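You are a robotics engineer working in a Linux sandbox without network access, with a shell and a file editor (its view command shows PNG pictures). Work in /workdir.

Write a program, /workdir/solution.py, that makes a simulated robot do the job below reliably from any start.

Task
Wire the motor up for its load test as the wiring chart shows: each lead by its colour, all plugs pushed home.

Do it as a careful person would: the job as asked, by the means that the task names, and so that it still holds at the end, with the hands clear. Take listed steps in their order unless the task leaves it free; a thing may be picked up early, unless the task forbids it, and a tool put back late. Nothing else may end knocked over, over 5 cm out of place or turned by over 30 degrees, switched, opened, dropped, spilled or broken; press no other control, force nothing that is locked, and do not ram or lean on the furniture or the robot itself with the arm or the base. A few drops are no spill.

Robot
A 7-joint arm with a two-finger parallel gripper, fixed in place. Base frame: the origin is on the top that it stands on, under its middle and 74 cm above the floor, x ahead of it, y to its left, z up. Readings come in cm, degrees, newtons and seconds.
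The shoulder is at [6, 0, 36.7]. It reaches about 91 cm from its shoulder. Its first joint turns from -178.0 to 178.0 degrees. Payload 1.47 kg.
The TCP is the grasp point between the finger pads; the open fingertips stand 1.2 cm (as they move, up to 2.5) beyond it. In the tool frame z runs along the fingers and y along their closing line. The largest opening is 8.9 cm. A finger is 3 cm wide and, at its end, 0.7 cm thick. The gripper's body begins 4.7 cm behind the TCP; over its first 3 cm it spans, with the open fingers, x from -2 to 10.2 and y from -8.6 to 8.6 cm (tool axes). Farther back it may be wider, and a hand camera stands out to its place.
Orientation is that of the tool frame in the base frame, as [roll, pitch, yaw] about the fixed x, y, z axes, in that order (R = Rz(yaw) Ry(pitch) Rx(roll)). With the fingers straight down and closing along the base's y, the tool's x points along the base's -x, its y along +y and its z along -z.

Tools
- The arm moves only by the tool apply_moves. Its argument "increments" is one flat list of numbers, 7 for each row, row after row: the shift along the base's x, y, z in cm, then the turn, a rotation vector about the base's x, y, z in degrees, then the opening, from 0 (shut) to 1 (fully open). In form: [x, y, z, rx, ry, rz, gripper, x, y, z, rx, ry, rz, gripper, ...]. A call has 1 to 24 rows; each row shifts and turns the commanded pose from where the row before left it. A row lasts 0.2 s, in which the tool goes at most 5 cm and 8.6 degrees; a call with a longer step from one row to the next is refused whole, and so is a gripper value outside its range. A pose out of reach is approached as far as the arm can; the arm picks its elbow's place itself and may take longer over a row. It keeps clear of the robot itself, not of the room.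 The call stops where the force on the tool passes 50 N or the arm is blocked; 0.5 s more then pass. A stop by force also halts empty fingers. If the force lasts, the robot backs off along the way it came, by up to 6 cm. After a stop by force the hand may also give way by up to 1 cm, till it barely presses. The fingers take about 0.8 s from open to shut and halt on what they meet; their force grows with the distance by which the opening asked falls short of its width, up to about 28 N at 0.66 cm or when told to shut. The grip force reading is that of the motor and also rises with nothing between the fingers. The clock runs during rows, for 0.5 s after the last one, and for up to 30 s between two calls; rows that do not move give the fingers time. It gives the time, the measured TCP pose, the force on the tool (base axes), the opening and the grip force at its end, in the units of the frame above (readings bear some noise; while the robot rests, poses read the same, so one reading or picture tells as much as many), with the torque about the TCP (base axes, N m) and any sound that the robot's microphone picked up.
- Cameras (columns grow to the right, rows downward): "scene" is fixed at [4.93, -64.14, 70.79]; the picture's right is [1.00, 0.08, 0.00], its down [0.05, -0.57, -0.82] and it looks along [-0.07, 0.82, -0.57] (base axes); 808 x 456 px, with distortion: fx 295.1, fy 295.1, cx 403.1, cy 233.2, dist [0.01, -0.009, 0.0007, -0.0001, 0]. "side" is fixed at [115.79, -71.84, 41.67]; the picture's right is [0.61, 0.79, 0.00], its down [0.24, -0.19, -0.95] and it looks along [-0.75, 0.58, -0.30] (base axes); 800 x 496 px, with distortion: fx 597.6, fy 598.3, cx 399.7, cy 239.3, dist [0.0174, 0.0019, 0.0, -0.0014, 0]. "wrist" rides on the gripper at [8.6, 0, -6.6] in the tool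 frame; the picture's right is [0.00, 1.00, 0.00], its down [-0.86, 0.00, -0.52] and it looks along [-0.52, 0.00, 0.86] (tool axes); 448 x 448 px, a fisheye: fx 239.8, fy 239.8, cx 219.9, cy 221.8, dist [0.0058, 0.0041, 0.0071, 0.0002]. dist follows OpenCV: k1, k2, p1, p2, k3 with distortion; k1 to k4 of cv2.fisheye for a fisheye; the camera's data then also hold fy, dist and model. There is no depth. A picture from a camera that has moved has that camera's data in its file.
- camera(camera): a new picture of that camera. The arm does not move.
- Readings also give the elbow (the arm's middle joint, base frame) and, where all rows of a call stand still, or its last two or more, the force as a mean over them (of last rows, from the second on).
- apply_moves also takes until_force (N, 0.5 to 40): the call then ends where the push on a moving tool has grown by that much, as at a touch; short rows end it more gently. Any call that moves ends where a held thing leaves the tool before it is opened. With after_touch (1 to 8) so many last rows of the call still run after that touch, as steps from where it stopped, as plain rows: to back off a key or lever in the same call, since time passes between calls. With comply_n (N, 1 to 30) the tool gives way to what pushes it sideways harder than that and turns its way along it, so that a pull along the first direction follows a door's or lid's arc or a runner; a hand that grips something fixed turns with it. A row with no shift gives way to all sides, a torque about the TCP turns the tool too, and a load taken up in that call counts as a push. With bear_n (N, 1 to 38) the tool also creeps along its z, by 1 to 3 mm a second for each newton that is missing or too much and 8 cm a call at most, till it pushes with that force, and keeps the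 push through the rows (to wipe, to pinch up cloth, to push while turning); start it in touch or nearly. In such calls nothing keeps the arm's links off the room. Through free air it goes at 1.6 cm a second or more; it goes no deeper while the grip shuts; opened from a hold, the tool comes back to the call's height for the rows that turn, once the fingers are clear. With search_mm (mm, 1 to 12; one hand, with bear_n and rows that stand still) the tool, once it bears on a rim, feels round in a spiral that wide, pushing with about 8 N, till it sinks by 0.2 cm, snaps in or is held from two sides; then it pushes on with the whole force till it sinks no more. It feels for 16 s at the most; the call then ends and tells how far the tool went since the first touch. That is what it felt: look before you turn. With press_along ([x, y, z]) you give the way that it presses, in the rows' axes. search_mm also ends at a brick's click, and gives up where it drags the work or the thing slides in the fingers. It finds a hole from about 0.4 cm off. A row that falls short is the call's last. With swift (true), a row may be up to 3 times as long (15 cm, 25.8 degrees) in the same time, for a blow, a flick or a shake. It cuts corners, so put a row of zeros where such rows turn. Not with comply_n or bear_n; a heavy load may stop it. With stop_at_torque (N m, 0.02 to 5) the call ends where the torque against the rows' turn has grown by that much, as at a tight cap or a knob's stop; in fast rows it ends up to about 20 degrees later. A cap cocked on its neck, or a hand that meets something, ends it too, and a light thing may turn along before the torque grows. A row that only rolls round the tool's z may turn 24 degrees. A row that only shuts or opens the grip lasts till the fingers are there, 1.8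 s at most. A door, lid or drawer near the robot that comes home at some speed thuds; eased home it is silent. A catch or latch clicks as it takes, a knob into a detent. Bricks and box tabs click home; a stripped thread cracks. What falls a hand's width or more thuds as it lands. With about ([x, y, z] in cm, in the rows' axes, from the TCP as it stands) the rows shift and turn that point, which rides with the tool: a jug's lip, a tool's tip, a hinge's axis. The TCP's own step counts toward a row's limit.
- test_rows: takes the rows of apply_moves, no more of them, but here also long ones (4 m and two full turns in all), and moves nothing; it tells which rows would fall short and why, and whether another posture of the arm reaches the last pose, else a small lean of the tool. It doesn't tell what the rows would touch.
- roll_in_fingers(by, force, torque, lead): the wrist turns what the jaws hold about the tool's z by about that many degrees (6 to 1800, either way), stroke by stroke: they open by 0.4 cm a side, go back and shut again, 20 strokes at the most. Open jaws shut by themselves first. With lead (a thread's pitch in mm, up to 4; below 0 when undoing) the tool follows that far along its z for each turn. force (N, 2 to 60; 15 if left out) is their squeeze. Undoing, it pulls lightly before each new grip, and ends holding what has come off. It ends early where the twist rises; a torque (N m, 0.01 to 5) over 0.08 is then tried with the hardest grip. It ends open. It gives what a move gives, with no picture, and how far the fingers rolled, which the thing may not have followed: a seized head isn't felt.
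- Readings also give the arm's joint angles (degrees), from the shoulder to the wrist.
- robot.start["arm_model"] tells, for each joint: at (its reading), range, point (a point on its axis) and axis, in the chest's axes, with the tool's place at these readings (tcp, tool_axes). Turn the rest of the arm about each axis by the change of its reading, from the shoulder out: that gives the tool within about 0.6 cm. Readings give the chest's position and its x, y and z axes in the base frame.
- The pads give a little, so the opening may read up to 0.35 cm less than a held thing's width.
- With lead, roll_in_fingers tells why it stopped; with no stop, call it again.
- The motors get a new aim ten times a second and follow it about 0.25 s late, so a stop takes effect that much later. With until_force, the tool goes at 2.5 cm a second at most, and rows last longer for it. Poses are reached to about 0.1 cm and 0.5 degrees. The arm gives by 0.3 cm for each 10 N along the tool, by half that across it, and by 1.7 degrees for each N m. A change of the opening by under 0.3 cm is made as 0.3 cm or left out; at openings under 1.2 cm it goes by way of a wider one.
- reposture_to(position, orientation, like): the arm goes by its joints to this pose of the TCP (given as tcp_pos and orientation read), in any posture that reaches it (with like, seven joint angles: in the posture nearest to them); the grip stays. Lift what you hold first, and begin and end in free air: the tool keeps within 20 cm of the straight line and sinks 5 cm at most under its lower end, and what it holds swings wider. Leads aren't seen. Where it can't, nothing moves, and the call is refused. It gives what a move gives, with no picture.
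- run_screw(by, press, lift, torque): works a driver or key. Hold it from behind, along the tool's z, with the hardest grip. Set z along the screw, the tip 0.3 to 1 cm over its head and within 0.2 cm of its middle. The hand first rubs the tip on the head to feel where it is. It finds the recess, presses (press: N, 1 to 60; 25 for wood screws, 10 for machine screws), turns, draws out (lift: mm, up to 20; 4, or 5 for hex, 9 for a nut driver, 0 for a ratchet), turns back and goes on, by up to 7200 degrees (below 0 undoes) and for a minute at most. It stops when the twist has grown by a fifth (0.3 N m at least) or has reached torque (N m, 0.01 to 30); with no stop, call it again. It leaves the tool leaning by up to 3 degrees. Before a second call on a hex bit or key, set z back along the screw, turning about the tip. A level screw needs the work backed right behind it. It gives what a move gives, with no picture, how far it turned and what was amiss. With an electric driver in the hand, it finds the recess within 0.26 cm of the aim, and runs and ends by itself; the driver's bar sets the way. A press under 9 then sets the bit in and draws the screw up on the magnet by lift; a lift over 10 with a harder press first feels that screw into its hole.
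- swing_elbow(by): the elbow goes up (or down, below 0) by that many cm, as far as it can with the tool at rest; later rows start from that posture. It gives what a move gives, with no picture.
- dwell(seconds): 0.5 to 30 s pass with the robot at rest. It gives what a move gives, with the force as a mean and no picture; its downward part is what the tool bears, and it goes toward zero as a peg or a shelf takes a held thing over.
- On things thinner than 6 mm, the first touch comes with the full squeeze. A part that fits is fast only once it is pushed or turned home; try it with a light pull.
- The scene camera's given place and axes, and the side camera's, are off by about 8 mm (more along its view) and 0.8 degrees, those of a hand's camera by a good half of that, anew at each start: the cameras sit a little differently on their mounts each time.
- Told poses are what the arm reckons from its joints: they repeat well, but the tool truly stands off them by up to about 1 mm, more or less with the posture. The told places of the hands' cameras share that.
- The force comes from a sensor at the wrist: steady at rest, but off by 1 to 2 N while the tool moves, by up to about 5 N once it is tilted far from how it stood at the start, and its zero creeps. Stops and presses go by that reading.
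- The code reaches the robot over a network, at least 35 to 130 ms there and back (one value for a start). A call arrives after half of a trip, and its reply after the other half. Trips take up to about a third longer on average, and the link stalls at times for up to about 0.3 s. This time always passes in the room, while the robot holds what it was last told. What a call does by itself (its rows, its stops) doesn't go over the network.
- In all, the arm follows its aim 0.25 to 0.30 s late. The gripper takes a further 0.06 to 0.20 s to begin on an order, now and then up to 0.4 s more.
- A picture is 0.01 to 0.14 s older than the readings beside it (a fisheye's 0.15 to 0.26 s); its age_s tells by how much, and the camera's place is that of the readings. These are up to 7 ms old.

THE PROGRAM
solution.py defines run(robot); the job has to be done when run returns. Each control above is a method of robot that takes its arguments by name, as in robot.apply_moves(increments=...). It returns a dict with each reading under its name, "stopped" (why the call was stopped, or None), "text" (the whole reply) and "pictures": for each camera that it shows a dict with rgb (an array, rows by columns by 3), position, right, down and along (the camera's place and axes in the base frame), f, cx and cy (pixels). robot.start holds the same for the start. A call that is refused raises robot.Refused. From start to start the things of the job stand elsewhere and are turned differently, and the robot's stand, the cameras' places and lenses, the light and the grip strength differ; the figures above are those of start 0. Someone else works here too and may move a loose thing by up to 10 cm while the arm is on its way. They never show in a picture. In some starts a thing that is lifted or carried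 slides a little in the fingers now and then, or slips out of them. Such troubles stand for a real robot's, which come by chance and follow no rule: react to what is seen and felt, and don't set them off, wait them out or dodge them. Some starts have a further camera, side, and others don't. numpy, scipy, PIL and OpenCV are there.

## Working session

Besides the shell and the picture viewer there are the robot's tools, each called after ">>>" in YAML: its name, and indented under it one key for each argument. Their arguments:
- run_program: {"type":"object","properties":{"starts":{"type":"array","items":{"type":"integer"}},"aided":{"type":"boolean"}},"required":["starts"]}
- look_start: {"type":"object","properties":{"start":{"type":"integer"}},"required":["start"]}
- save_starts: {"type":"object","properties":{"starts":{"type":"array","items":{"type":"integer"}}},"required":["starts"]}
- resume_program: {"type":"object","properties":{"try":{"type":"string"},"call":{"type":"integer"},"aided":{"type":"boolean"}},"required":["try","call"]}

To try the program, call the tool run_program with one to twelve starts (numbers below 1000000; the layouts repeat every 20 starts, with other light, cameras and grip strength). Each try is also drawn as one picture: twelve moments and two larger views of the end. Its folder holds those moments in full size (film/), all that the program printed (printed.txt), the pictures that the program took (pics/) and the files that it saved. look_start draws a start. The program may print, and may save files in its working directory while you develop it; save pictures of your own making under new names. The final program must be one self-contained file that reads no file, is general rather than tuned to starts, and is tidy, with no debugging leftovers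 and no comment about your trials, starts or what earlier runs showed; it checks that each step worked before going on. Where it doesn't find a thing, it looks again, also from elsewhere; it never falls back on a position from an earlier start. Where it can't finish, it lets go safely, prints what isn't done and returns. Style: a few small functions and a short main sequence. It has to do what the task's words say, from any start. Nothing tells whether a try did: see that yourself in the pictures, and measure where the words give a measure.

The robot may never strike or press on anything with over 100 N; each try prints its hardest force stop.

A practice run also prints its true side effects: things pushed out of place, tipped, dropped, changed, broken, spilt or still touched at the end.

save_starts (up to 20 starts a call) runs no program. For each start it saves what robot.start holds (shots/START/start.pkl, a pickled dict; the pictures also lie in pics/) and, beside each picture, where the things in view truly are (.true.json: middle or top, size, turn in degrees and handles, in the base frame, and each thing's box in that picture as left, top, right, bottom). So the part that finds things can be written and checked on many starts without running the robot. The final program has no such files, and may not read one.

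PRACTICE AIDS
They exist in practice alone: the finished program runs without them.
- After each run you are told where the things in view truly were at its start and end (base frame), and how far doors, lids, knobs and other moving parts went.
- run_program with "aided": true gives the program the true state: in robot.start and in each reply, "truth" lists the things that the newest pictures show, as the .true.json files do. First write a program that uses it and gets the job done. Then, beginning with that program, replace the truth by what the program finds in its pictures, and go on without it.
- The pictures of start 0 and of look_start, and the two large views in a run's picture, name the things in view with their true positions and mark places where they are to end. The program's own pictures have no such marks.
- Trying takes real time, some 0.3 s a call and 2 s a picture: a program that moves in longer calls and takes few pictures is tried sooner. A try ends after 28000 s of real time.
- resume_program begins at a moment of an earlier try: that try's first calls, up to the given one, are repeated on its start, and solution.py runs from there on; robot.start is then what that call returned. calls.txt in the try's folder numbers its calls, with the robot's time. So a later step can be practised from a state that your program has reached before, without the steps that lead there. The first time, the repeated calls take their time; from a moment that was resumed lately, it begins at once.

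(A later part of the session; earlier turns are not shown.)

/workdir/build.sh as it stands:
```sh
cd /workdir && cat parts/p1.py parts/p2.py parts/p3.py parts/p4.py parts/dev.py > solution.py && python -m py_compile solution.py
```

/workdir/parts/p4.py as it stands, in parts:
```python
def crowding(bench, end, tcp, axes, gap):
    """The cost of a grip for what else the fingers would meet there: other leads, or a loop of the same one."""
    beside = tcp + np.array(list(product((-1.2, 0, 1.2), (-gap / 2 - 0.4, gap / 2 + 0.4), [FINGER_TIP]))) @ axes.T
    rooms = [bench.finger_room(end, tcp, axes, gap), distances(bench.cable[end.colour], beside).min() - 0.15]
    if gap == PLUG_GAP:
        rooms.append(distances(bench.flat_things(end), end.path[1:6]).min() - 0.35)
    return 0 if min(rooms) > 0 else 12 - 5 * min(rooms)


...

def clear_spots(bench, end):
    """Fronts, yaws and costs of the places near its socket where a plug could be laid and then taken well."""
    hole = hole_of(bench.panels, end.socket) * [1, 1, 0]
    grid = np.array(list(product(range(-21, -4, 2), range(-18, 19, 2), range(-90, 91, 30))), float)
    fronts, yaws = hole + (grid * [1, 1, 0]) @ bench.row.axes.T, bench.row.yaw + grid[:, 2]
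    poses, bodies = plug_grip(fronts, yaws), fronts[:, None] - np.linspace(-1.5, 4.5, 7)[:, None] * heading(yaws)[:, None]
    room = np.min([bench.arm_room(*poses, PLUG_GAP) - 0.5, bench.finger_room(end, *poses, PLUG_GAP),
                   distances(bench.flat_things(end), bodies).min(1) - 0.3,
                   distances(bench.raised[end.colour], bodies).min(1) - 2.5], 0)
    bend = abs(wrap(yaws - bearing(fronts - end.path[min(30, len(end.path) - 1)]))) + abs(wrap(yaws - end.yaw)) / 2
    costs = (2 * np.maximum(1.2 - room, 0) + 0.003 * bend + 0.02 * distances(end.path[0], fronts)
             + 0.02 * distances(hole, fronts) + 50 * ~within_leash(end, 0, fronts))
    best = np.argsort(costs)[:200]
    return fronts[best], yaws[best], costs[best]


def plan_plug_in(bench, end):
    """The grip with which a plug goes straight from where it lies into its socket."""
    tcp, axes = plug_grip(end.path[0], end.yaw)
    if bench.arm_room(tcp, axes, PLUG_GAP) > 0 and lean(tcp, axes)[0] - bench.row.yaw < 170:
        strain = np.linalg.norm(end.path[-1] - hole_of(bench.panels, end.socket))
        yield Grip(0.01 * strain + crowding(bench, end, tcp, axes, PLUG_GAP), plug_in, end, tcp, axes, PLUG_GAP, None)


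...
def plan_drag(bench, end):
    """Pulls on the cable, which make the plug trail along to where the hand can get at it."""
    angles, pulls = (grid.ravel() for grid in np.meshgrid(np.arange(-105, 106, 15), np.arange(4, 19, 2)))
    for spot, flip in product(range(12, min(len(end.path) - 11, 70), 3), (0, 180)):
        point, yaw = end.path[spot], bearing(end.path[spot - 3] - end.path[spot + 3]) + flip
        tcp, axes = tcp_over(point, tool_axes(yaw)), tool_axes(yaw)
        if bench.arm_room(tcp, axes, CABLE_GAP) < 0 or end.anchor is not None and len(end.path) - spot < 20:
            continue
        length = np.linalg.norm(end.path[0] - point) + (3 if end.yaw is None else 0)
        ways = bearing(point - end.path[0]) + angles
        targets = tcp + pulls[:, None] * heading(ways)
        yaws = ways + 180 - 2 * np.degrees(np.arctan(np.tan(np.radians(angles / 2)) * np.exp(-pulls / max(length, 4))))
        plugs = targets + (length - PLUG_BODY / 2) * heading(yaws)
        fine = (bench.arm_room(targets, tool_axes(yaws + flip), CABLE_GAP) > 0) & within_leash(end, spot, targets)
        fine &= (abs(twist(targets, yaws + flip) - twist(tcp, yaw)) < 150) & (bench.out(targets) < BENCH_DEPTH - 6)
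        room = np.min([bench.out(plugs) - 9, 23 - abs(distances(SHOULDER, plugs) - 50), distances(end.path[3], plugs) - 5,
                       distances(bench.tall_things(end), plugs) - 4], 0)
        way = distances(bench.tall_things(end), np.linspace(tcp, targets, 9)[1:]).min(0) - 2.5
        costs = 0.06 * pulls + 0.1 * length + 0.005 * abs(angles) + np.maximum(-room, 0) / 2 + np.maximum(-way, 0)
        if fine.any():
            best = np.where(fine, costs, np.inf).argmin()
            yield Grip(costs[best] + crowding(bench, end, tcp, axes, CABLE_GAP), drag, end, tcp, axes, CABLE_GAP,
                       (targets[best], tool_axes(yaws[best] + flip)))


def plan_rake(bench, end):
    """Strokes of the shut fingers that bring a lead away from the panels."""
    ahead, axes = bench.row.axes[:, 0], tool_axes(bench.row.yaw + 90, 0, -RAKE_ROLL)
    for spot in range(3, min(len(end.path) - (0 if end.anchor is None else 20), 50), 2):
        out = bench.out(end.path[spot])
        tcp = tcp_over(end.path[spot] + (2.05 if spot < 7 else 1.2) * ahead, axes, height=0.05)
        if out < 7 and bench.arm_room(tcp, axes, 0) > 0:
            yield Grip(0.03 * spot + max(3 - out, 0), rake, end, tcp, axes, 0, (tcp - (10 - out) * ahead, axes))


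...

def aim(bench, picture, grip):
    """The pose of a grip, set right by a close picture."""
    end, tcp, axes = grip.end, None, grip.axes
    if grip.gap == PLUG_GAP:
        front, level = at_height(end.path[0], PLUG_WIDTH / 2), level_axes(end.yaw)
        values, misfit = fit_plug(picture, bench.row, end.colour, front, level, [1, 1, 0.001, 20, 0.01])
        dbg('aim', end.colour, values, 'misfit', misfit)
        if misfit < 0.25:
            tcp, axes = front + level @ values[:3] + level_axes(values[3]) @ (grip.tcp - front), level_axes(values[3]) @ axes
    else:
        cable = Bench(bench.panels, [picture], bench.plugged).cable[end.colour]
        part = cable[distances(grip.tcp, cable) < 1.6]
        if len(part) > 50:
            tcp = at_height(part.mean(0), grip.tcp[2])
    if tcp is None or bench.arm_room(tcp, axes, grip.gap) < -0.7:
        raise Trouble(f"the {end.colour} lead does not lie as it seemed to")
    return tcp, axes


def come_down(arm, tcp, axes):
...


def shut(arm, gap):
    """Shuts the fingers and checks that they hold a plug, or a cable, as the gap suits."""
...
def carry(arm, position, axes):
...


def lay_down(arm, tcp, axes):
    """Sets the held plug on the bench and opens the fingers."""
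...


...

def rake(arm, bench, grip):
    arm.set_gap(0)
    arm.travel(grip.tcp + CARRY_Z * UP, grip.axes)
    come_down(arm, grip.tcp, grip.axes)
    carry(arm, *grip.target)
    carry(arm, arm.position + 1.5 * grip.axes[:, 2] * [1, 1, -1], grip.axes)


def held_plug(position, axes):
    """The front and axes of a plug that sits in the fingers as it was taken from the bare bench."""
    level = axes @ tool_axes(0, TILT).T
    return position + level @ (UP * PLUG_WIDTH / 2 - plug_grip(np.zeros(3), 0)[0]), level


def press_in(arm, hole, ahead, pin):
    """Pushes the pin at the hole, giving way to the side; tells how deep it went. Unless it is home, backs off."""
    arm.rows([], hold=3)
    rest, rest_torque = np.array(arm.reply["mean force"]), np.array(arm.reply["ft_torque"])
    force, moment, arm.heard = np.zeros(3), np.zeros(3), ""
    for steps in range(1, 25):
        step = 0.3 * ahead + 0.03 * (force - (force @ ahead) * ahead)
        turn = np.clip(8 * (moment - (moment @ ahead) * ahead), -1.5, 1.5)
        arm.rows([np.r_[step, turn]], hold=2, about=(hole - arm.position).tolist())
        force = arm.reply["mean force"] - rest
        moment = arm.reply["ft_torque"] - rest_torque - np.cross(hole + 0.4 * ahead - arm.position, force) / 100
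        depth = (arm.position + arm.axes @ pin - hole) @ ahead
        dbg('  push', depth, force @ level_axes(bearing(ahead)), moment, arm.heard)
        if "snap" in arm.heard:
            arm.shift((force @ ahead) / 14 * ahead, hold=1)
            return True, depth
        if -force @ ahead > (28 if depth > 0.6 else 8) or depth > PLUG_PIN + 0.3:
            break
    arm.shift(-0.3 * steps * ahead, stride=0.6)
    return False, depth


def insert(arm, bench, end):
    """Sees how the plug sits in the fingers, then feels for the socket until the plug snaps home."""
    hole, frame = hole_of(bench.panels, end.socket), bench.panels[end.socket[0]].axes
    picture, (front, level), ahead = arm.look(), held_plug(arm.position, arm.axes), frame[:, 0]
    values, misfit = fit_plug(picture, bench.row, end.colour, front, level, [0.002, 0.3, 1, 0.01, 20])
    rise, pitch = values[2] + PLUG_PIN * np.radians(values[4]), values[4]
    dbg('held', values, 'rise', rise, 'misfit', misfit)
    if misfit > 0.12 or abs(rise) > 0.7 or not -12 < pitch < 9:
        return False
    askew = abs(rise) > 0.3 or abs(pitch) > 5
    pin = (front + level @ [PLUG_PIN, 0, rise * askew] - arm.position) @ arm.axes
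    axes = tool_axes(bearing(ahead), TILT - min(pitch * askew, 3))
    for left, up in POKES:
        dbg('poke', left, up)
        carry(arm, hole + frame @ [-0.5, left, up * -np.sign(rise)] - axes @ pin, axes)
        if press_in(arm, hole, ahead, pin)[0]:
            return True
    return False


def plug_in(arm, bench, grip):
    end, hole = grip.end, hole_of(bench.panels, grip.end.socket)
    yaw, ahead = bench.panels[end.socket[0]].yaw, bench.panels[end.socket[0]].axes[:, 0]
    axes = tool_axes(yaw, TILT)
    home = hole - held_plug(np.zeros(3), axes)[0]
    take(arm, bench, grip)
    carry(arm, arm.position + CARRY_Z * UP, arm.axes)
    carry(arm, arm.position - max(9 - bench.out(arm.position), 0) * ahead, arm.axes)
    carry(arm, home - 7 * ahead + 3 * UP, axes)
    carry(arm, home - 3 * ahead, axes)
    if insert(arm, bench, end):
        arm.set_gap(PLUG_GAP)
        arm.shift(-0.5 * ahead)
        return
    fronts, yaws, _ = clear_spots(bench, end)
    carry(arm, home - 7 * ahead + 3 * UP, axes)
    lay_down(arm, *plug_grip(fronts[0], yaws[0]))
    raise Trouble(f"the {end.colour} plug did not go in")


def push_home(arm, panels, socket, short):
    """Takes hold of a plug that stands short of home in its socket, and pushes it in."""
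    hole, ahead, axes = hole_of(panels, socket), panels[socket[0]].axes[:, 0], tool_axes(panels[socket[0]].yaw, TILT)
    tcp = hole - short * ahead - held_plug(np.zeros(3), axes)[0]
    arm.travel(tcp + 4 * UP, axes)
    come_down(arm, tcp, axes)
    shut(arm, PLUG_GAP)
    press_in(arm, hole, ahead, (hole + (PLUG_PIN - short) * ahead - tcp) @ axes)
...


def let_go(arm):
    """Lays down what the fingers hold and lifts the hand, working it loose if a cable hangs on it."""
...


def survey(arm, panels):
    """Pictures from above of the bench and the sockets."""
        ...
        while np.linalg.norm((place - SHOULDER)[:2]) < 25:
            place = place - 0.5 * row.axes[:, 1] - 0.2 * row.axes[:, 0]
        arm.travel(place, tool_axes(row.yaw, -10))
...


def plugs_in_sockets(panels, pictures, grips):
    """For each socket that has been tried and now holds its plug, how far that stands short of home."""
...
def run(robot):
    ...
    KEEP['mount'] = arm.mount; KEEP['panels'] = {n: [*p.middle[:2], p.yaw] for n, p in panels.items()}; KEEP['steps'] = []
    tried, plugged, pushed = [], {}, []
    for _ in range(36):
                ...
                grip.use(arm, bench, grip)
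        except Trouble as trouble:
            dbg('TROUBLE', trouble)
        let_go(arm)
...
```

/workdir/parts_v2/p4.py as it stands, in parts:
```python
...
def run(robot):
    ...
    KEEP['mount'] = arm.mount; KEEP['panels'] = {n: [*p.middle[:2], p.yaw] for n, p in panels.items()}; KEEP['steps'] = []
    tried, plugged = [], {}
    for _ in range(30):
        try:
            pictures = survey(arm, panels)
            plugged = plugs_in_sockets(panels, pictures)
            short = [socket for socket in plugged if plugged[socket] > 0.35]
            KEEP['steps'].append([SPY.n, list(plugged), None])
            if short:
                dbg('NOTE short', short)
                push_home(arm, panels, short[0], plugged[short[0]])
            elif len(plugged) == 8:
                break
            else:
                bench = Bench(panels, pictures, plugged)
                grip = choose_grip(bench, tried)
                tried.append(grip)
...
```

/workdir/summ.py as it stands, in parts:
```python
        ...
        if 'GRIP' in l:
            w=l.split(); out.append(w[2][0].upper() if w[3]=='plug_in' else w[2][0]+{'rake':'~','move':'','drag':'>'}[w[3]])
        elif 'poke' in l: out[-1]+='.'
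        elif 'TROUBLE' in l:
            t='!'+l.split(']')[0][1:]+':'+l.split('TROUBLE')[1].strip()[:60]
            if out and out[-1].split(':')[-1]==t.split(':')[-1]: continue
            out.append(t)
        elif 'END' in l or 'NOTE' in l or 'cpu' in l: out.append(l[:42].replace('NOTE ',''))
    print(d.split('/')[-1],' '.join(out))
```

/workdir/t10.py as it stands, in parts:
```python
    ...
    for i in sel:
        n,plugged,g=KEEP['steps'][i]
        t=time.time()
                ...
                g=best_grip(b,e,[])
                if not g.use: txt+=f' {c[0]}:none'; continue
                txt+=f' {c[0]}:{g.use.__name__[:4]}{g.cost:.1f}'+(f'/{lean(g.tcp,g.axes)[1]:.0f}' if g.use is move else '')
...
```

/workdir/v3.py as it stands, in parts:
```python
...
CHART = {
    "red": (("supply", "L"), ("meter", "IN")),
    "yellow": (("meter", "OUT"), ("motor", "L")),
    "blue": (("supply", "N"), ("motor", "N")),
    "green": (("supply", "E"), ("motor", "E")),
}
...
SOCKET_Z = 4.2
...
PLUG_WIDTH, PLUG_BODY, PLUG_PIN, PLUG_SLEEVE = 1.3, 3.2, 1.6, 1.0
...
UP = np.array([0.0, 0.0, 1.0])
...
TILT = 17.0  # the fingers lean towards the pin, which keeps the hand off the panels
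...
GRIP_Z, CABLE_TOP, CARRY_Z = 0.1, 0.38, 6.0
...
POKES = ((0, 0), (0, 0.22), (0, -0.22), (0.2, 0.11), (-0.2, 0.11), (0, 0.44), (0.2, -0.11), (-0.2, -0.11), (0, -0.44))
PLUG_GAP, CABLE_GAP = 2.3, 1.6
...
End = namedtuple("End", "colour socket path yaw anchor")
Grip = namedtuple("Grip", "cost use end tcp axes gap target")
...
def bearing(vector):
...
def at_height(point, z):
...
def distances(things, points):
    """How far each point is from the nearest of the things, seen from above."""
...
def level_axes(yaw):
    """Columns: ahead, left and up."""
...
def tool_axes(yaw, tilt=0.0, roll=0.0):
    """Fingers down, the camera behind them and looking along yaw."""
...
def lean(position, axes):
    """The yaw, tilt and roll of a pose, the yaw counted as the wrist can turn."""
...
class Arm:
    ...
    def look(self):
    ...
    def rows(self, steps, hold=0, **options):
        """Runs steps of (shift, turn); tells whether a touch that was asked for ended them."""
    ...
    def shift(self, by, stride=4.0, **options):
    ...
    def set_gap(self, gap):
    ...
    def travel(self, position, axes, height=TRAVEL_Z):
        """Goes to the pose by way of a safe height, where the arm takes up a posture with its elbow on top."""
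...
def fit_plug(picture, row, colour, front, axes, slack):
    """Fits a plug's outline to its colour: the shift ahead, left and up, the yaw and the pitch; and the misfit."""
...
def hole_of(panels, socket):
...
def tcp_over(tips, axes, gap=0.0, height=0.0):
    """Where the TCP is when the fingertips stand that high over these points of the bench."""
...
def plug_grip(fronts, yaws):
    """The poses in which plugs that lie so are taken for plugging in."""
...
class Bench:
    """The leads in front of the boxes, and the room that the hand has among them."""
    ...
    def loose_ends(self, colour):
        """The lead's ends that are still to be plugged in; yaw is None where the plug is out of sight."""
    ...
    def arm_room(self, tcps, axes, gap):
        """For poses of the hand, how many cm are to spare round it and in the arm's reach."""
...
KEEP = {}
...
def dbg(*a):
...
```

```bash
cd /workdir && python - <<'E'
p4=open('parts/p4.py').read()
def sub(a,b,new):
    global p4
    i,j=p4.index(a),p4.index(b,p4.index(a))
    p4=p4[:i]+new+p4[j:]
def rep(a,b):
    global p4
    assert a in p4,a
    p4=p4.replace(a,b)
rep('''        strain = np.linalg.norm(end.path[-1] - hole_of(bench.panels, end.socket))
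        yield Grip(0.01 * strain + crowding(bench, end, tcp, axes, PLUG_GAP), plug_in, end, tcp, axes, PLUG_GAP, None)''',
'''        yield Grip(crowding(bench, end, tcp, axes, PLUG_GAP), plug_in, end, tcp, axes, PLUG_GAP, None)''')
rep('''    for spot, flip in product(range(12, min(len(end.path) - 11, 70), 3), (0, 180)):''','''    for spot, flip in product(cable_spots(end), (0, 180)):''')
rep(''' < 0 or end.anchor is not None and len(end.path) - spot < 20:''',''' < 0:''')
rep('''        costs = 0.06 * pulls + 0.1 * length''','''        costs = 0.08 * pulls + 0.1 * length''')
rep('''def clear_spots(''','''def cable_spots(end):
    """The places along a lead's path that are bare cable."""
    return range(12, min(len(end.path) - (11 if end.anchor is None else 3), 70), 3)


def clear_spots(''')
rep('''    return 0 if min(rooms) > 0 else 12 - 5 * min(rooms)''','''    elif end.anchor is not None:
        rooms.append((distances(end.anchor, tcp) - 7) / 10)
    return 0 if min(rooms) > 0 else 9 - 5 * min(rooms)''')
sub('    for spot in range(3, min(len(end.path) - (0 if','def aim(','''    for spot in cable_spots(end):
        out = bench.out(end.path[spot])
        tcp = tcp_over(end.path[spot] + 1.35 * ahead, axes)
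        target = tcp - (10 - out) * ahead
        if out < 7 and bench.arm_room(np.array([tcp, target]), np.array([axes, axes]), 0).min() > 0:
            yield Grip(0.06 * spot + crowding(bench, end, tcp, axes, 0), rake, end, tcp, axes, 0, (target, axes))


def unplug_grip(bench, socket, end=None):
    """The grip that takes a plug out of its socket and lays it on the open bench."""
    hole, panel = hole_of(bench.panels, socket), bench.panels[socket[0]]
    tcp, axes = plug_grip(hole - bench.plugged[socket] * panel.axes[:, 0], panel.yaw)
    return Grip(0, unplug, end or End(None, socket, None, None, None), tcp + UP * (SOCKET_Z - PLUG_WIDTH / 2), axes, PLUG_GAP,
                plug_grip(hole - 14 * panel.axes[:, 0], panel.yaw))


def plan_unplug(bench, end):
    """The last resort: the lead's other plug comes out again and draws the lead away from the panels."""
    return [unplug_grip(bench, socket, end) for socket in CHART[end.colour] if socket in bench.plugged]


def best_grip(bench, end, tried):
    """The simplest way to get on with an end; a grip counts for less each time that it has been tried."""
    plans = ((0, plan_plug_in), (3, plan_move), (7, plan_drag), (8.5, plan_rake), (18, plan_unplug))
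    grips = []
    for effort, plan in plans[2 * (end.yaw is None):]:
        for grip in plan(bench, end) if all(effort < known.cost for known in grips) else ():
            earlier = [old.tcp for old in tried if old.use is grip.use and old.end[:2] == end[:2]]
            grips.append(grip._replace(cost=effort + grip.cost + sum(1 + 4 * (distances(grip.tcp, at) < 2.5) for at in earlier)))
    if grips:
        # A plug that the hand cannot get at is seen to before other leads hem it in.
        urgent = all(grip.use not in (plug_in, move) for grip in grips)
        # A plug waits for the other one of its lead if it would come to hang over that.
        apart = distances(end.path[-1], hole_of(bench.panels, end.socket)) if end.anchor is None else 20
        best = min(grips, key=lambda grip: grip.cost)
        return best._replace(cost=best.cost + (-30 if urgent else 0.6 * max(17 - apart, 0) + 0.01 * apart))


def choose_grip(bench, tried):
    """What to do next; the short leads go in before the long ones."""
    for socket, short in bench.plugged.items():
        if short > 0.35 and sum(old.use is unplug and old.end.socket == socket for old in tried) < 2:
            return unplug_grip(bench, socket)
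    grips = [best_grip(bench, end, tried) for colour in CHART for end in bench.loose_ends(colour)]
    return min(filter(None, grips), key=lambda grip: grip.cost + 5 * list(CHART).index(grip.end.colour), default=None)


''')
sub('def rake(','def held_plug','''def rake(arm, bench, grip):
    arm.set_gap(0)
    arm.travel(grip.tcp + CARRY_Z * UP, grip.axes)
    come_down(arm, grip.tcp + 0.05 * UP, grip.axes)
    carry(arm, arm.position + 0.12 * UP, grip.axes)
    carry(arm, at_height(grip.target[0], arm.position[2]), grip.axes)
    carry(arm, arm.position + 1.5 * grip.axes[:, 2] * [1, 1, -1], grip.axes)


def unplug(arm, bench, grip):
    arm.set_gap(grip.gap)
    arm.travel(grip.tcp + CARRY_Z * UP, grip.axes)
    come_down(arm, grip.tcp, grip.axes)
    shut(arm, grip.gap)
    arm.shift(-4 * bench.row.axes[:, 0], stride=0.4)
    lay_down(arm, *grip.target)


''')
sub('def press_in(','def plug_in(','''def press_in(arm, hole, ahead, pin):
    """Pushes the pin at the hole, giving way to the side, and tells whether it snapped home; if not, backs off."""
    arm.rows([], hold=3)
    start, rest, rest_torque = arm.position, np.array(arm.reply["mean force"]), np.array(arm.reply["ft_torque"])
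    force, moment, arm.heard = np.zeros(3), np.zeros(3), ""
    for _ in range(24):
        push = -force @ ahead
        step = (-push / 26 if "snap" in arm.heard else 0.3) * ahead + 0.03 * (force + push * ahead)
        turn = np.clip(8 * (moment - (moment @ ahead) * ahead), -1.5, 1.5)
        arm.rows([np.r_[step, turn]], hold=2, about=(hole - arm.position).tolist())
        force = arm.reply["mean force"] - rest
        moment = arm.reply["ft_torque"] - rest_torque - np.cross(hole + 0.4 * ahead - arm.position, force) / 100
        depth = (arm.position + arm.axes @ pin - hole) @ ahead
        dbg('  push' if "snap" not in arm.heard or step @ ahead > 0.29 else '  relax', depth, force @ level_axes(bearing(ahead)), moment, arm.heard)
        if "snap" in arm.heard:
            if -force @ ahead < 5:
                break
        elif -force @ ahead > (28 if depth > 0.6 else 9) or depth > PLUG_PIN + 0.8:
            break
    if "snap" not in arm.heard:
        arm.shift(((start - arm.position) @ ahead + force @ ahead / 12) * ahead, stride=0.6)
    return "snap" in arm.heard


def insert(arm, bench, end):
    """Sees how the plug sits in the fingers, then feels for the socket until the plug snaps home."""
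    hole, frame = hole_of(bench.panels, end.socket), bench.panels[end.socket[0]].axes
    picture, (front, level), ahead = arm.look(), held_plug(arm.position, arm.axes), frame[:, 0]
    (_, left, up, _, pitch), misfit = fit_plug(picture, bench.row, end.colour, front, level, [0.002, 0.3, 1, 0.01, 20])
    # The picture tells the height less well than the fingers do, so a small rise counts only in part.
    rise = up - 0.65 * np.clip(up, -0.3, 0.3) + PLUG_PIN * np.radians(pitch)
    dbg('held', np.array([left, up, pitch]), 'rise', rise, 'misfit', misfit)
    if misfit > 0.15 or abs(rise) > 0.7 or not -12 < pitch < 9:
        return False
    pin = (front + level @ [PLUG_PIN, 0.85 * left, rise] - arm.position) @ arm.axes
    axes = tool_axes(bearing(ahead), TILT - min(pitch * (abs(pitch) > 5), 3))
    for aside, above in POKES:
        dbg('poke', aside, above)
        carry(arm, hole + frame @ [-0.5, aside, above] - axes @ pin, axes)
        if press_in(arm, hole, ahead, pin):
            return True
    return False


''')
sub('def push_home(','def let_go(','')
rep("place = place - 0.5 * row.axes[:, 1] - 0.2 * row.axes[:, 0]","place = place - 0.5 * row.axes[:, 1]")
sub("    tried, plugged, pushed = [], {}, []","        except Trouble as trouble:\n            dbg('TROUBLE'",'''    tried, plugged = [], {}
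    for _ in range(45):
        try:
            pictures = survey(arm, panels)
            plugged = plugs_in_sockets(panels, pictures, tried)
            KEEP['steps'].append([SPY.n, dict(plugged), None])
            bench = Bench(panels, pictures, plugged)
            grip = choose_grip(bench, tried)
            if not grip:
                break
            tried.append(grip)
            KEEP['steps'][-1][2] = (grip.end.colour, grip.tcp, 0, grip.target)
            dbg('GRIP', grip.end.colour, grip.use.__name__, grip.end.socket, 'cost', grip.cost, grip.tcp, lean(grip.tcp, grip.axes), 'n', len(plugged))
            grip.use(arm, bench, grip)
''')
open('parts/p4.py','w').write(p4)
s=open('summ.py').read()
s=s.replace("'drag':'>'}","'drag':'>','unplug':'<'}").replace("elif 'END' in l or 'NOTE' in l","elif 'NOTE refused' in l and int(l[1:l.index(']')])<60: pass\n        elif 'END' in l or 'NOTE' in l").replace("strip()[:60]","strip().replace('the ','')[:34]")
open('summ.py','w').write(s)
E
sh build.sh; sed -i "s/n,plugged,g=KEEP\['steps'\]\[i\]/n,plugged,g=KEEP['steps'][i]; plugged=dict.fromkeys(plugged,0)/; s/if not g.use:/if not g:/; s/for run,sel in .*/for run,sel in (('016_start0',[0,4,11]),('016_start1',[0,1,2,10]),('016_start2',[0]),('016_start3',[0]),('016_start5',[0])):/" t10.py; python t10.py
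```

```text
016_start0 0  r:move3.6/-0 r:rake-9.9 y:move4.6/-35 y:plug0.3 b:rake-20.8 b:move4.4/-35 g:plug0.5 g:plug0.7 2.6s
016_start0 4  r:plug0.2 r:plug0.2 y:move4.6/-35 y:plug0.3 b:rake-20.8 b:move4.4/-35 g:plug0.5 g:plug0.7 1.8s
016_start0 11  y:move4.4/-35 b:move9.2/-35 b:plug0.2 g:plug0.5 g:drag9.3 3.5s
016_start1 0  r:rake-20.8 r:plug0.3 y:plug0.3 y:move3.6/-0 b:move4.3/-35 b:plug0.6 g:plug4.0 g:plug0.4 2.3s
016_start1 1  r:plug6.0 r:move4.0/-0 y:move3.6/-0 y:move3.6/-0 b:plug0.6 b:move4.3/-35 g:plug0.6 g:plug0.6 2.8s
016_start1 2  r:unpl-12.0 y:plug0.3 y:move3.6/-0 b:move4.3/-35 b:plug0.6 g:plug4.0 g:plug0.4 2.0s
016_start1 10  r:unpl-12.0 1.4s
016_start2 0  r:rake-20.8 r:rake-19.5 y:move3.7/-0 y:plug0.2 b:rake-20.8 b:drag-20.8 g:drag-21.2 g:drag-19.1 2.6s
016_start3 0  r:move3.7/-0 r:rake-20.4 y:rake-20.8 y:move3.8/-20 b:drag-21.2 b:plug0.5 g:drag-20.6 g:drag-21.4 3.0s
016_start5 0  r:plug0.2 r:plug0.2 y:move3.8/-20 y:rake-19.3 b:plug0.6 b:drag-20.6 g:plug0.5 g:plug0.7 1.6s
```

>>> run_program:
  starts: [6,7,8,9,10,11,12,13,14,15,16,17]
  aided: true

```text
start 6: the program ran to its end; ended at 1256 s after 705 calls; force stops 0; side effects: none; picture: runs/018_start6/film.png
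truly, at the start (base frame, cm): red test lead middle [31.9, -4.4, 0.3]; red test plug middle [17.4, -1.1, 0.7], turned -178.0 degrees; red test plug middle [46.4, -7.6, 0.7], turned 127.0 degrees; yellow test lead middle [69.1, -11.8, 0.4]; yellow test plug middle [54.5, -12.7, 0.7], turned 11.0 degrees; yellow test plug middle [83.9, -12.0, 0.7], turned 136.0 degrees; blue test lead middle [57.4, -14.8, 0.3]; blue test plug middle [28.9, -8.6, 0.7], turned -144.0 degrees; blue test plug middle [86.4, -18.9, 0.7], turned 161.0 degrees; green test lead middle [40.6, -13.4, 0.3]; green test plug middle [6.7, -15.6, 0.7], turned -161.0 degrees; green test plug middle [74.3, -10.9, 0.7], turned 3.0 degrees
truly, at the end (base frame, cm): red test lead middle [40.1, -10.9, 3.2]; red test plug middle [35.8, -2.8, 4.2], turned 119.0 degrees; red test plug middle [46.8, -2.8, 4.2], turned -51.0 degrees; yellow test lead middle [59.8, -10.8, 2.6]; yellow test plug middle [53.2, -2.8, 4.2], turned 130.0 degrees; yellow test plug middle [64.2, -2.8, 4.2], turned -152.0 degrees; blue test lead middle [50.8, -13.8, 1.8]; blue test plug middle [31.0, -2.8, 4.2], turned 35.0 degrees; blue test plug middle [69.0, -2.8, 4.2], turned -177.0 degrees; green test lead middle [46.9, -13.4, 1.8]; green test plug middle [26.2, -2.8, 4.2], turned 65.0 degrees; green test plug middle [73.8, -2.8, 4.2], turned 0.0 degrees

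start 7: the program ran to its end; ended at 950 s after 545 calls; force stops 0; side effects: none; picture: runs/018_start7/film.png
truly, at the start (base frame, cm): red test lead middle [41.3, -4.3, 0.3]; red test plug middle [27.0, -8.7, 0.7], turned -148.0 degrees; red test plug middle [55.5, 0.1, 0.7], turned 156.0 degrees; yellow test lead middle [61.0, -4.9, 0.3]; yellow test plug middle [46.2, -6.9, 0.7], turned -136.0 degrees; yellow test plug middle [75.7, -2.9, 0.7], turned 175.0 degrees; blue test lead middle [55.1, -13.0, 0.3]; blue test plug middle [25.7, -12.7, 0.7], turned -175.0 degrees; blue test plug middle [84.5, -13.3, 0.7], turned 161.0 degrees; green test lead middle [40.3, -18.3, 0.3]; green test plug middle [6.7, -14.2, 0.7], turned -153.0 degrees; green test plug middle [74.0, -22.3, 0.7], turned -163.0 degrees
truly, at the end (base frame, cm): red test lead middle [40.6, -6.1, 3.2]; red test plug middle [35.8, 2.2, 4.2], turned 78.0 degrees; red test plug middle [46.8, 2.2, 4.2], turned -121.0 degrees; yellow test lead middle [59.8, -6.1, 3.3]; yellow test plug middle [53.2, 2.2, 4.2], turned -13.0 degrees; yellow test plug middle [64.2, 2.2, 4.2], turned -110.0 degrees; blue test lead middle [51.5, -9.5, 1.5]; blue test plug middle [31.0, 2.2, 4.2], turned 120.0 degrees; blue test plug middle [69.0, 2.2, 4.2], turned -120.0 degrees; green test lead middle [48.4, -9.6, 1.6]; green test plug middle [26.2, 2.2, 4.2], turned 71.0 degrees; green test plug middle [73.8, 2.2, 4.2], turned -130.0 degrees

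start 8: the program ran to its end; ended at 988 s after 548 calls; force stops 0; side effects: none; picture: runs/018_start8/film.png
truly, at the start (base frame, cm): red test lead middle [40.8, -12.7, 0.5]; red test plug middle [26.5, -16.2, 0.7], turned 135.0 degrees; red test plug middle [54.9, -7.8, 0.7], turned 172.0 degrees; yellow test lead middle [64.0, -9.5, 0.3]; yellow test plug middle [49.1, -10.7, 0.7], turned -134.0 degrees; yellow test plug middle [78.8, -8.3, 0.7], turned -174.0 degrees; blue test lead middle [49.3, -12.6, 0.3]; blue test plug middle [19.9, -12.1, 0.7], turned -178.0 degrees; blue test plug middle [78.7, -13.1, 0.7], turned -175.0 degrees; green test lead middle [42.2, -22.4, 0.3]; green test plug middle [8.3, -23.6, 0.7], turned -145.0 degrees; green test plug middle [76.0, -21.2, 0.7], turned -155.0 degrees
truly, at the end (base frame, cm): red test lead middle [40.1, -16.0, 3.5]; red test plug middle [35.8, -7.8, 4.2], turned 161.0 degrees; red test plug middle [46.8, -7.8, 4.2], turned -48.0 degrees; yellow test lead middle [59.4, -16.1, 3.3]; yellow test plug middle [53.2, -7.8, 4.2], turned 180.0 degrees; yellow test plug middle [64.2, -7.8, 4.2], turned -125.0 degrees; blue test lead middle [50.0, -15.7, 1.4]; blue test plug middle [31.0, -7.8, 4.2], turned 14.0 degrees; blue test plug middle [69.0, -7.8, 4.2], turned -178.0 degrees; green test lead middle [49.3, -20.7, 1.5]; green test plug middle [26.2, -7.8, 4.2], turned 51.0 degrees; green test plug middle [73.8, -7.8, 4.2], turned 8.0 degrees

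start 9: the program ran to its end; ended at 830 s after 472 calls; force stops 0; side effects: none; picture: runs/018_start9/film.png
truly, at the start (base frame, cm): red test lead middle [41.7, -8.0, 0.3]; red test plug middle [27.1, -11.2, 0.7], turned -153.0 degrees; red test plug middle [56.2, -4.8, 0.7], turned 152.0 degrees; yellow test lead middle [61.0, -7.4, 0.3]; yellow test plug middle [46.1, -7.7, 0.7], turned -143.0 degrees; yellow test plug middle [75.9, -7.1, 0.7], turned 169.0 degrees; blue test lead middle [51.4, -19.9, 0.3]; blue test plug middle [22.1, -21.5, 0.7], turned -171.0 degrees; blue test plug middle [80.8, -18.3, 0.7], turned 165.0 degrees; green test lead middle [54.6, -15.1, 0.3]; green test plug middle [20.7, -15.6, 0.7], turned -146.0 degrees; green test plug middle [88.5, -14.6, 0.7], turned -156.0 degrees
truly, at the end (base frame, cm): red test lead middle [41.4, -11.1, 3.8]; red test plug middle [35.8, -2.8, 4.2], turned 0.0 degrees; red test plug middle [46.8, -2.8, 4.2], turned 0.0 degrees; yellow test lead middle [59.9, -11.0, 3.4]; yellow test plug middle [53.2, -2.8, 4.2], turned 178.0 degrees; yellow test plug middle [64.2, -2.8, 4.2], turned 94.0 degrees; blue test lead middle [53.4, -13.0, 1.7]; blue test plug middle [31.0, -2.8, 4.2], turned 17.0 degrees; blue test plug middle [69.0, -2.8, 4.2], turned -158.0 degrees; green test lead middle [50.0, -14.1, 1.6]; green test plug middle [26.2, -2.8, 4.2], turned 24.0 degrees; green test plug middle [73.8, -2.8, 4.2], turned -180.0 degrees

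start 10: the program ran to its end; ended at 1313 s after 696 calls; force stops 0; side effects: none; picture: runs/018_start10/film.png
truly, at the start (base frame, cm): red test lead middle [28.3, -19.1, 0.3]; red test plug middle [14.6, -24.0, 0.7], turned 111.0 degrees; red test plug middle [42.0, -13.7, 0.7], turned 86.0 degrees; yellow test lead middle [59.9, -20.3, 0.4]; yellow test plug middle [46.4, -26.4, 0.7], turned 27.0 degrees; yellow test plug middle [73.9, -15.2, 0.7], turned -157.0 degrees; blue test lead middle [50.0, -22.3, 0.4]; blue test plug middle [22.0, -14.8, 0.7], turned -10.0 degrees; blue test plug middle [78.3, -28.7, 0.7], turned -114.0 degrees; green test lead middle [46.0, -27.3, 0.3]; green test plug middle [12.7, -34.0, 0.7], turned -153.0 degrees; green test plug middle [79.0, -20.3, 0.7], turned 168.0 degrees
truly, at the end (base frame, cm): red test lead middle [40.0, -20.8, 2.7]; red test plug middle [35.8, -12.8, 4.2], turned 163.0 degrees; red test plug middle [46.8, -12.8, 4.2], turned -150.0 degrees; yellow test lead middle [59.7, -21.0, 3.1]; yellow test plug middle [53.2, -12.8, 4.2], turned 165.0 degrees; yellow test plug middle [64.2, -12.8, 4.2], turned -8.0 degrees; blue test lead middle [52.0, -23.8, 1.6]; blue test plug middle [31.0, -12.8, 4.2], turned 60.0 degrees; blue test plug middle [69.0, -12.8, 4.2], turned -148.0 degrees; green test lead middle [48.4, -24.7, 1.4]; green test plug middle [26.2, -12.8, 4.2], turned 61.0 degrees; green test plug middle [73.8, -12.8, 4.2], turned -148.0 degrees

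start 11: the program ran to its end; ended at 1463 s after 762 calls; force stops 0; side effects: none; picture: runs/018_start11/film.png
truly, at the start (base frame, cm): red test lead middle [32.4, -19.0, 0.4]; red test plug middle [17.6, -20.8, 0.7], turned 162.0 degrees; red test plug middle [47.3, -17.2, 0.7], turned 8.0 degrees; yellow test lead middle [72.8, -10.1, 0.3]; yellow test plug middle [57.9, -11.8, 0.7], turned -141.0 degrees; yellow test plug middle [87.2, -7.1, 0.7], turned -156.0 degrees; blue test lead middle [57.9, -15.8, 0.3]; blue test plug middle [29.2, -10.8, 0.7], turned -126.0 degrees; blue test plug middle [86.6, -21.8, 0.7], turned 41.0 degrees; green test lead middle [41.3, -17.6, 0.4]; green test plug middle [7.6, -19.8, 0.7], turned -152.0 degrees; green test plug middle [74.8, -15.9, 0.7], turned 5.0 degrees
truly, at the end (base frame, cm): red test lead middle [40.2, -16.0, 3.3]; red test plug middle [35.8, -7.8, 4.2], turned 21.0 degrees; red test plug middle [46.8, -7.8, 4.2], turned -88.0 degrees; yellow test lead middle [57.6, -16.2, 3.9]; yellow test plug middle [53.2, -7.8, 4.2], turned -135.0 degrees; yellow test plug middle [64.2, -7.8, 4.2], turned 34.0 degrees; blue test lead middle [51.5, -18.3, 1.6]; blue test plug middle [31.0, -7.8, 4.2], turned 87.0 degrees; blue test plug middle [69.0, -7.8, 4.2], turned -170.0 degrees; green test lead middle [48.2, -18.4, 1.4]; green test plug middle [26.2, -7.8, 4.2], turned 166.0 degrees; green test plug middle [73.8, -7.8, 4.2], turned -173.0 degrees

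start 12: the program ran to its end; ended at 884 s after 513 calls; force stops 0; side effects: none; picture: runs/018_start12/film.png
truly, at the start (base frame, cm): red test lead middle [41.1, -4.3, 0.3]; red test plug middle [27.4, -10.4, 0.7], turned -141.0 degrees; red test plug middle [54.7, 1.7, 0.7], turned 163.0 degrees; yellow test lead middle [73.3, -5.4, 0.3]; yellow test plug middle [59.2, -10.4, 0.7], turned -124.0 degrees; yellow test plug middle [87.3, -0.4, 0.7], turned -173.0 degrees; blue test lead middle [37.7, -13.3, 0.3]; blue test plug middle [8.4, -15.2, 0.7], turned -171.0 degrees; blue test plug middle [67.1, -11.5, 0.7], turned 165.0 degrees; green test lead middle [40.9, -20.9, 0.3]; green test plug middle [7.0, -20.6, 0.7], turned -147.0 degrees; green test plug middle [74.8, -21.2, 0.7], turned -157.0 degrees
truly, at the end (base frame, cm): red test lead middle [40.2, -6.1, 3.3]; red test plug middle [35.8, 2.2, 4.2], turned 88.0 degrees; red test plug middle [46.8, 2.2, 4.2], turned -54.0 degrees; yellow test lead middle [59.9, -6.0, 3.3]; yellow test plug middle [53.2, 2.2, 4.2], turned 126.0 degrees; yellow test plug middle [64.2, 2.2, 4.2], turned 143.0 degrees; blue test lead middle [49.5, -8.6, 1.5]; blue test plug middle [31.0, 2.2, 4.2], turned 95.0 degrees; blue test plug middle [69.0, 2.2, 4.2], turned -173.0 degrees; green test lead middle [50.3, -9.8, 1.5]; green test plug middle [26.2, 2.2, 4.2], turned 72.0 degrees; green test plug middle [73.8, 2.2, 4.2], turned -105.0 degrees

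start 13: the program ran to its end; ended at 874 s after 505 calls; force stops 0; side effects: none; picture: runs/018_start13/film.png
truly, at the start (base frame, cm): red test lead middle [37.1, -14.2, 0.4]; red test plug middle [23.3, -8.9, 0.7], turned -154.0 degrees; red test plug middle [51.6, -17.6, 1.0], turned 96.0 degrees; yellow test lead middle [57.9, -17.8, 0.3]; yellow test plug middle [44.2, -22.8, 0.7], turned -117.0 degrees; yellow test plug middle [72.5, -14.8, 0.7], turned 169.0 degrees; blue test lead middle [46.2, -15.5, 0.3]; blue test plug middle [17.4, -21.2, 0.7], turned -170.0 degrees; blue test plug middle [75.0, -9.8, 0.7], turned -178.0 degrees; green test lead middle [41.6, -32.5, 0.3]; green test plug middle [7.7, -31.6, 0.7], turned -148.0 degrees; green test plug middle [75.4, -33.4, 0.7], turned -158.0 degrees
truly, at the end (base frame, cm): red test lead middle [40.5, -15.9, 2.6]; red test plug middle [35.8, -7.8, 4.2], turned 37.0 degrees; red test plug middle [46.8, -7.8, 4.2], turned -162.0 degrees; yellow test lead middle [60.2, -14.7, 2.6]; yellow test plug middle [53.2, -7.8, 4.2], turned 128.0 degrees; yellow test plug middle [64.2, -7.8, 4.2], turned -171.0 degrees; blue test lead middle [52.1, -16.5, 2.1]; blue test plug middle [31.0, -7.8, 4.2], turned 171.0 degrees; blue test plug middle [69.0, -7.8, 4.2], turned -68.0 degrees; green test lead middle [51.1, -20.5, 1.4]; green test plug middle [26.2, -7.8, 4.2], turned 13.0 degrees; green test plug middle [73.8, -7.8, 4.2], turned -157.0 degrees

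start 14: the program ran to its end; ended at 827 s after 472 calls; force stops 0; side effects: none; picture: runs/018_start14/film.png
truly, at the start (base frame, cm): red test lead middle [25.5, -19.2, 0.3]; red test plug middle [11.4, -14.6, 0.7], turned 177.0 degrees; red test plug middle [39.7, -23.9, 0.7], turned 121.0 degrees; yellow test lead middle [67.2, -13.8, 0.3]; yellow test plug middle [52.3, -13.5, 0.7], turned -145.0 degrees; yellow test plug middle [82.1, -14.0, 0.7], turned 167.0 degrees; blue test lead middle [47.4, -27.5, 0.3]; blue test plug middle [18.1, -29.8, 0.7], turned -170.0 degrees; blue test plug middle [76.7, -25.2, 0.7], turned 166.0 degrees; green test lead middle [46.4, -33.9, 0.3]; green test plug middle [12.5, -33.1, 0.7], turned -148.0 degrees; green test plug middle [80.3, -34.8, 0.7], turned -158.0 degrees
truly, at the end (base frame, cm): red test lead middle [39.3, -20.4, 3.3]; red test plug middle [35.8, -12.8, 4.2], turned 11.0 degrees; red test plug middle [46.8, -12.8, 4.2], turned 125.0 degrees; yellow test lead middle [67.2, -13.8, 0.3]; yellow test plug middle [52.3, -13.5, 0.7], turned -145.0 degrees; yellow test plug middle [82.1, -14.0, 0.7], turned 167.0 degrees; blue test lead middle [50.0, -24.4, 1.3]; blue test plug middle [31.0, -12.8, 4.2], turned 36.0 degrees; blue test plug middle [69.0, -12.8, 4.2], turned -126.0 degrees; green test lead middle [49.7, -25.9, 1.6]; green test plug middle [26.2, -12.8, 4.2], turned 2.0 degrees; green test plug middle [73.8, -12.8, 4.2], turned -111.0 degrees

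start 15: the program ran to its end; ended at 852 s after 497 calls; force stops 0; side effects: none; picture: runs/018_start15/film.png
truly, at the start (base frame, cm): red test lead middle [30.6, -16.5, 0.3]; red test plug middle [16.2, -20.1, 0.7], turned -151.0 degrees; red test plug middle [45.1, -13.0, 0.7], turned 153.0 degrees; yellow test lead middle [73.7, -10.9, 0.3]; yellow test plug middle [59.2, -14.4, 0.7], turned -130.0 degrees; yellow test plug middle [88.1, -7.3, 0.7], turned -179.0 degrees; blue test lead middle [49.3, -20.2, 0.3]; blue test plug middle [20.4, -25.6, 0.7], turned -164.0 degrees; blue test plug middle [78.2, -14.9, 0.7], turned 172.0 degrees; green test lead middle [43.4, -28.2, 0.3]; green test plug middle [9.5, -30.3, 0.7], turned -143.0 degrees; green test plug middle [77.2, -26.2, 0.7], turned -153.0 degrees
truly, at the end (base frame, cm): red test lead middle [40.1, -16.0, 3.3]; red test plug middle [35.8, -7.8, 4.2], turned 2.0 degrees; red test plug middle [46.8, -7.8, 4.2], turned -144.0 degrees; yellow test lead middle [58.0, -16.0, 3.9]; yellow test plug middle [53.2, -7.8, 4.2], turned -161.0 degrees; yellow test plug middle [64.2, -7.8, 4.2], turned 180.0 degrees; blue test lead middle [50.7, -19.9, 1.5]; blue test plug middle [31.0, -7.8, 4.2], turned 44.0 degrees; blue test plug middle [69.0, -7.8, 4.2], turned -55.0 degrees; green test lead middle [49.6, -21.0, 1.5]; green test plug middle [26.2, -7.8, 4.2], turned 33.0 degrees; green test plug middle [73.8, -7.8, 4.2], turned -128.0 degrees

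start 16: the program ran to its end; ended at 1258 s after 686 calls; force stops 0; side effects: none; picture: runs/018_start16/film.png
truly, at the start (base frame, cm): red test lead middle [22.5, -15.3, 0.3]; red test plug middle [7.7, -14.4, 0.7], turned -169.0 degrees; red test plug middle [37.4, -16.2, 0.7], turned 136.0 degrees; yellow test lead middle [61.2, -17.8, 0.3]; yellow test plug middle [46.5, -19.6, 0.7], turned -162.0 degrees; yellow test plug middle [76.1, -17.0, 0.7], turned -168.0 degrees; blue test lead middle [40.8, -25.9, 0.3]; blue test plug middle [12.1, -21.8, 0.7], turned 103.0 degrees; blue test plug middle [69.9, -29.4, 0.7], turned 68.0 degrees; green test lead middle [36.2, -24.5, 0.3]; green test plug middle [2.9, -30.6, 0.7], turned -139.0 degrees; green test plug middle [69.6, -18.7, 0.7], turned -120.0 degrees
truly, at the end (base frame, cm): red test lead middle [40.1, -21.1, 3.4]; red test plug middle [35.8, -12.8, 4.2], turned 155.0 degrees; red test plug middle [46.8, -12.8, 4.2], turned -100.0 degrees; yellow test lead middle [60.6, -20.7, 3.5]; yellow test plug middle [53.2, -12.8, 4.2], turned 1.0 degrees; yellow test plug middle [64.2, -12.8, 4.2], turned 176.0 degrees; blue test lead middle [49.2, -22.3, 2.1]; blue test plug middle [31.0, -12.8, 4.2], turned 0.0 degrees; blue test plug middle [69.0, -12.8, 4.2], turned -169.0 degrees; green test lead middle [49.1, -25.1, 1.5]; green test plug middle [26.2, -12.8, 4.2], turned 18.0 degrees; green test plug middle [73.8, -12.8, 4.2], turned -133.0 degrees

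start 17: the program ran to its end; ended at 1219 s after 631 calls; force stops 0; side effects: none; picture: runs/018_start17/film.png
truly, at the start (base frame, cm): red test lead middle [29.8, -11.7, 0.3]; red test plug middle [15.1, -12.9, 0.7], turned 158.0 degrees; red test plug middle [44.5, -8.4, 0.7], turned 167.0 degrees; yellow test lead middle [55.7, -17.2, 0.3]; yellow test plug middle [41.1, -19.8, 0.7], turned -134.0 degrees; yellow test plug middle [70.4, -14.6, 0.7], turned 178.0 degrees; blue test lead middle [43.0, -13.5, 0.3]; blue test plug middle [13.7, -16.7, 0.7], turned -169.0 degrees; blue test plug middle [72.2, -10.1, 0.7], turned -175.0 degrees; green test lead middle [42.7, -30.5, 0.3]; green test plug middle [8.8, -29.5, 0.7], turned -148.0 degrees; green test plug middle [76.6, -31.5, 0.7], turned -158.0 degrees
truly, at the end (base frame, cm): red test lead middle [40.2, -16.0, 3.3]; red test plug middle [35.8, -7.8, 4.2], turned 87.0 degrees; red test plug middle [46.8, -7.8, 4.2], turned -174.0 degrees; yellow test lead middle [60.2, -15.0, 3.4]; yellow test plug middle [53.2, -7.8, 4.2], turned 161.0 degrees; yellow test plug middle [64.2, -7.8, 4.2], turned -159.0 degrees; blue test lead middle [50.0, -16.4, 1.5]; blue test plug middle [31.0, -7.8, 4.2], turned 23.0 degrees; blue test plug middle [69.0, -7.8, 4.2], turned -147.0 degrees; green test lead middle [49.8, -20.9, 1.5]; green test plug middle [26.2, -7.8, 4.2], turned 62.0 degrees; green test plug middle [73.8, -7.8, 4.2], turned -97.0 degrees
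```

```bash
cd /workdir && python summ.py 018; python pk.py 018 2
```

```text
018_start6 r~ r~ r~ r> b> g> [158] refused [21.31, -15.31, 20.03]  R. R. Y. B. b B......... !461:blue plug did not go in b B. G. Y !584:fingers did not get all way down y Y. G. [703] END 8 cpu 84
018_start7 r~ y> g> R. r R. Y. B. b B. y> y Y. G. G. [544] END 8 cpu 48
018_start8 r~ !65:lead is caught r> y~ y> b> b~ r R. R. Y. y Y. B. B. G. G. [547] END 8 cpu 50
018_start9 r~ y> g> R. R. y> Y. Y. B. B. G. G. [471] END 8 cpu 38
018_start10 r~ !71:lead is caught r> y> b> R. y Y. y r R. y !345:fingers did not get all way down B. y> y Y. b b G. G. b> b B. [695] END 8 cpu 79
018_start11 y~ y~ y> b~ b> r !171:arm was stopped: stopped in row 2: r g> R. Y. r> b> R. Y. b B. G. G. b~ !588:lead is caught b~ b> b~ b> b> b> B. [761] END 8 cpu 113
018_start12 r~ b> g> R. R.. Y. Y. B. B. G. !400:arm was stopped: stopped in row 1: g> G. G. [513] END 8 cpu 36
018_start13 r> b> R. R. y> Y. Y. B. G. G. b> b B. [504] END 8 cpu 47
018_start14 r> g> R. r r r> r r> R. B. B. G. G. [471] END 6 cpu 37
018_start15 r> y~ y> R. R. Y. y y Y. B. B. G. G. [496] END 8 cpu 35
018_start16 r~ r~ r> y~ y~ y~ y> R. r R. y Y. B. B. y> y Y. G. G !587:lead is caught g> g> G. [685] END 8 cpu 80
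018_start17 r~ r~ !84:lead is caught r~ r> !119:fingers did not get all way down r> !136:fingers did not get all way down r> b> b~ R. r R. B. y> y Y. B. y> Y. G. G. [630] END 8 cpu 77
018_start6 [366] blue ('motor', 'N') gap 1.32 [0.09, 0.0, -1.53] rise -0.04 misfit 0.03 
      0 0 d0.48 F-9,1,1 | 0 0.22 d0.48 F-11,1,-1 | 0 -0.22 d-0.03 F-9,2,1 | 0.2 0.11 d-0.05 F-10,2,1 | -0.2 0.11 d-0.02 F-10,1,1 | 0 0.44 d-0.03 F-11,2,2 | 0.2 -0.11 d-0.03 F-11,1,1 | -0.2 -0.11 d-0.01 F-11,1,0 | 0 -0.44 d0.12 F-9,0,-0
```

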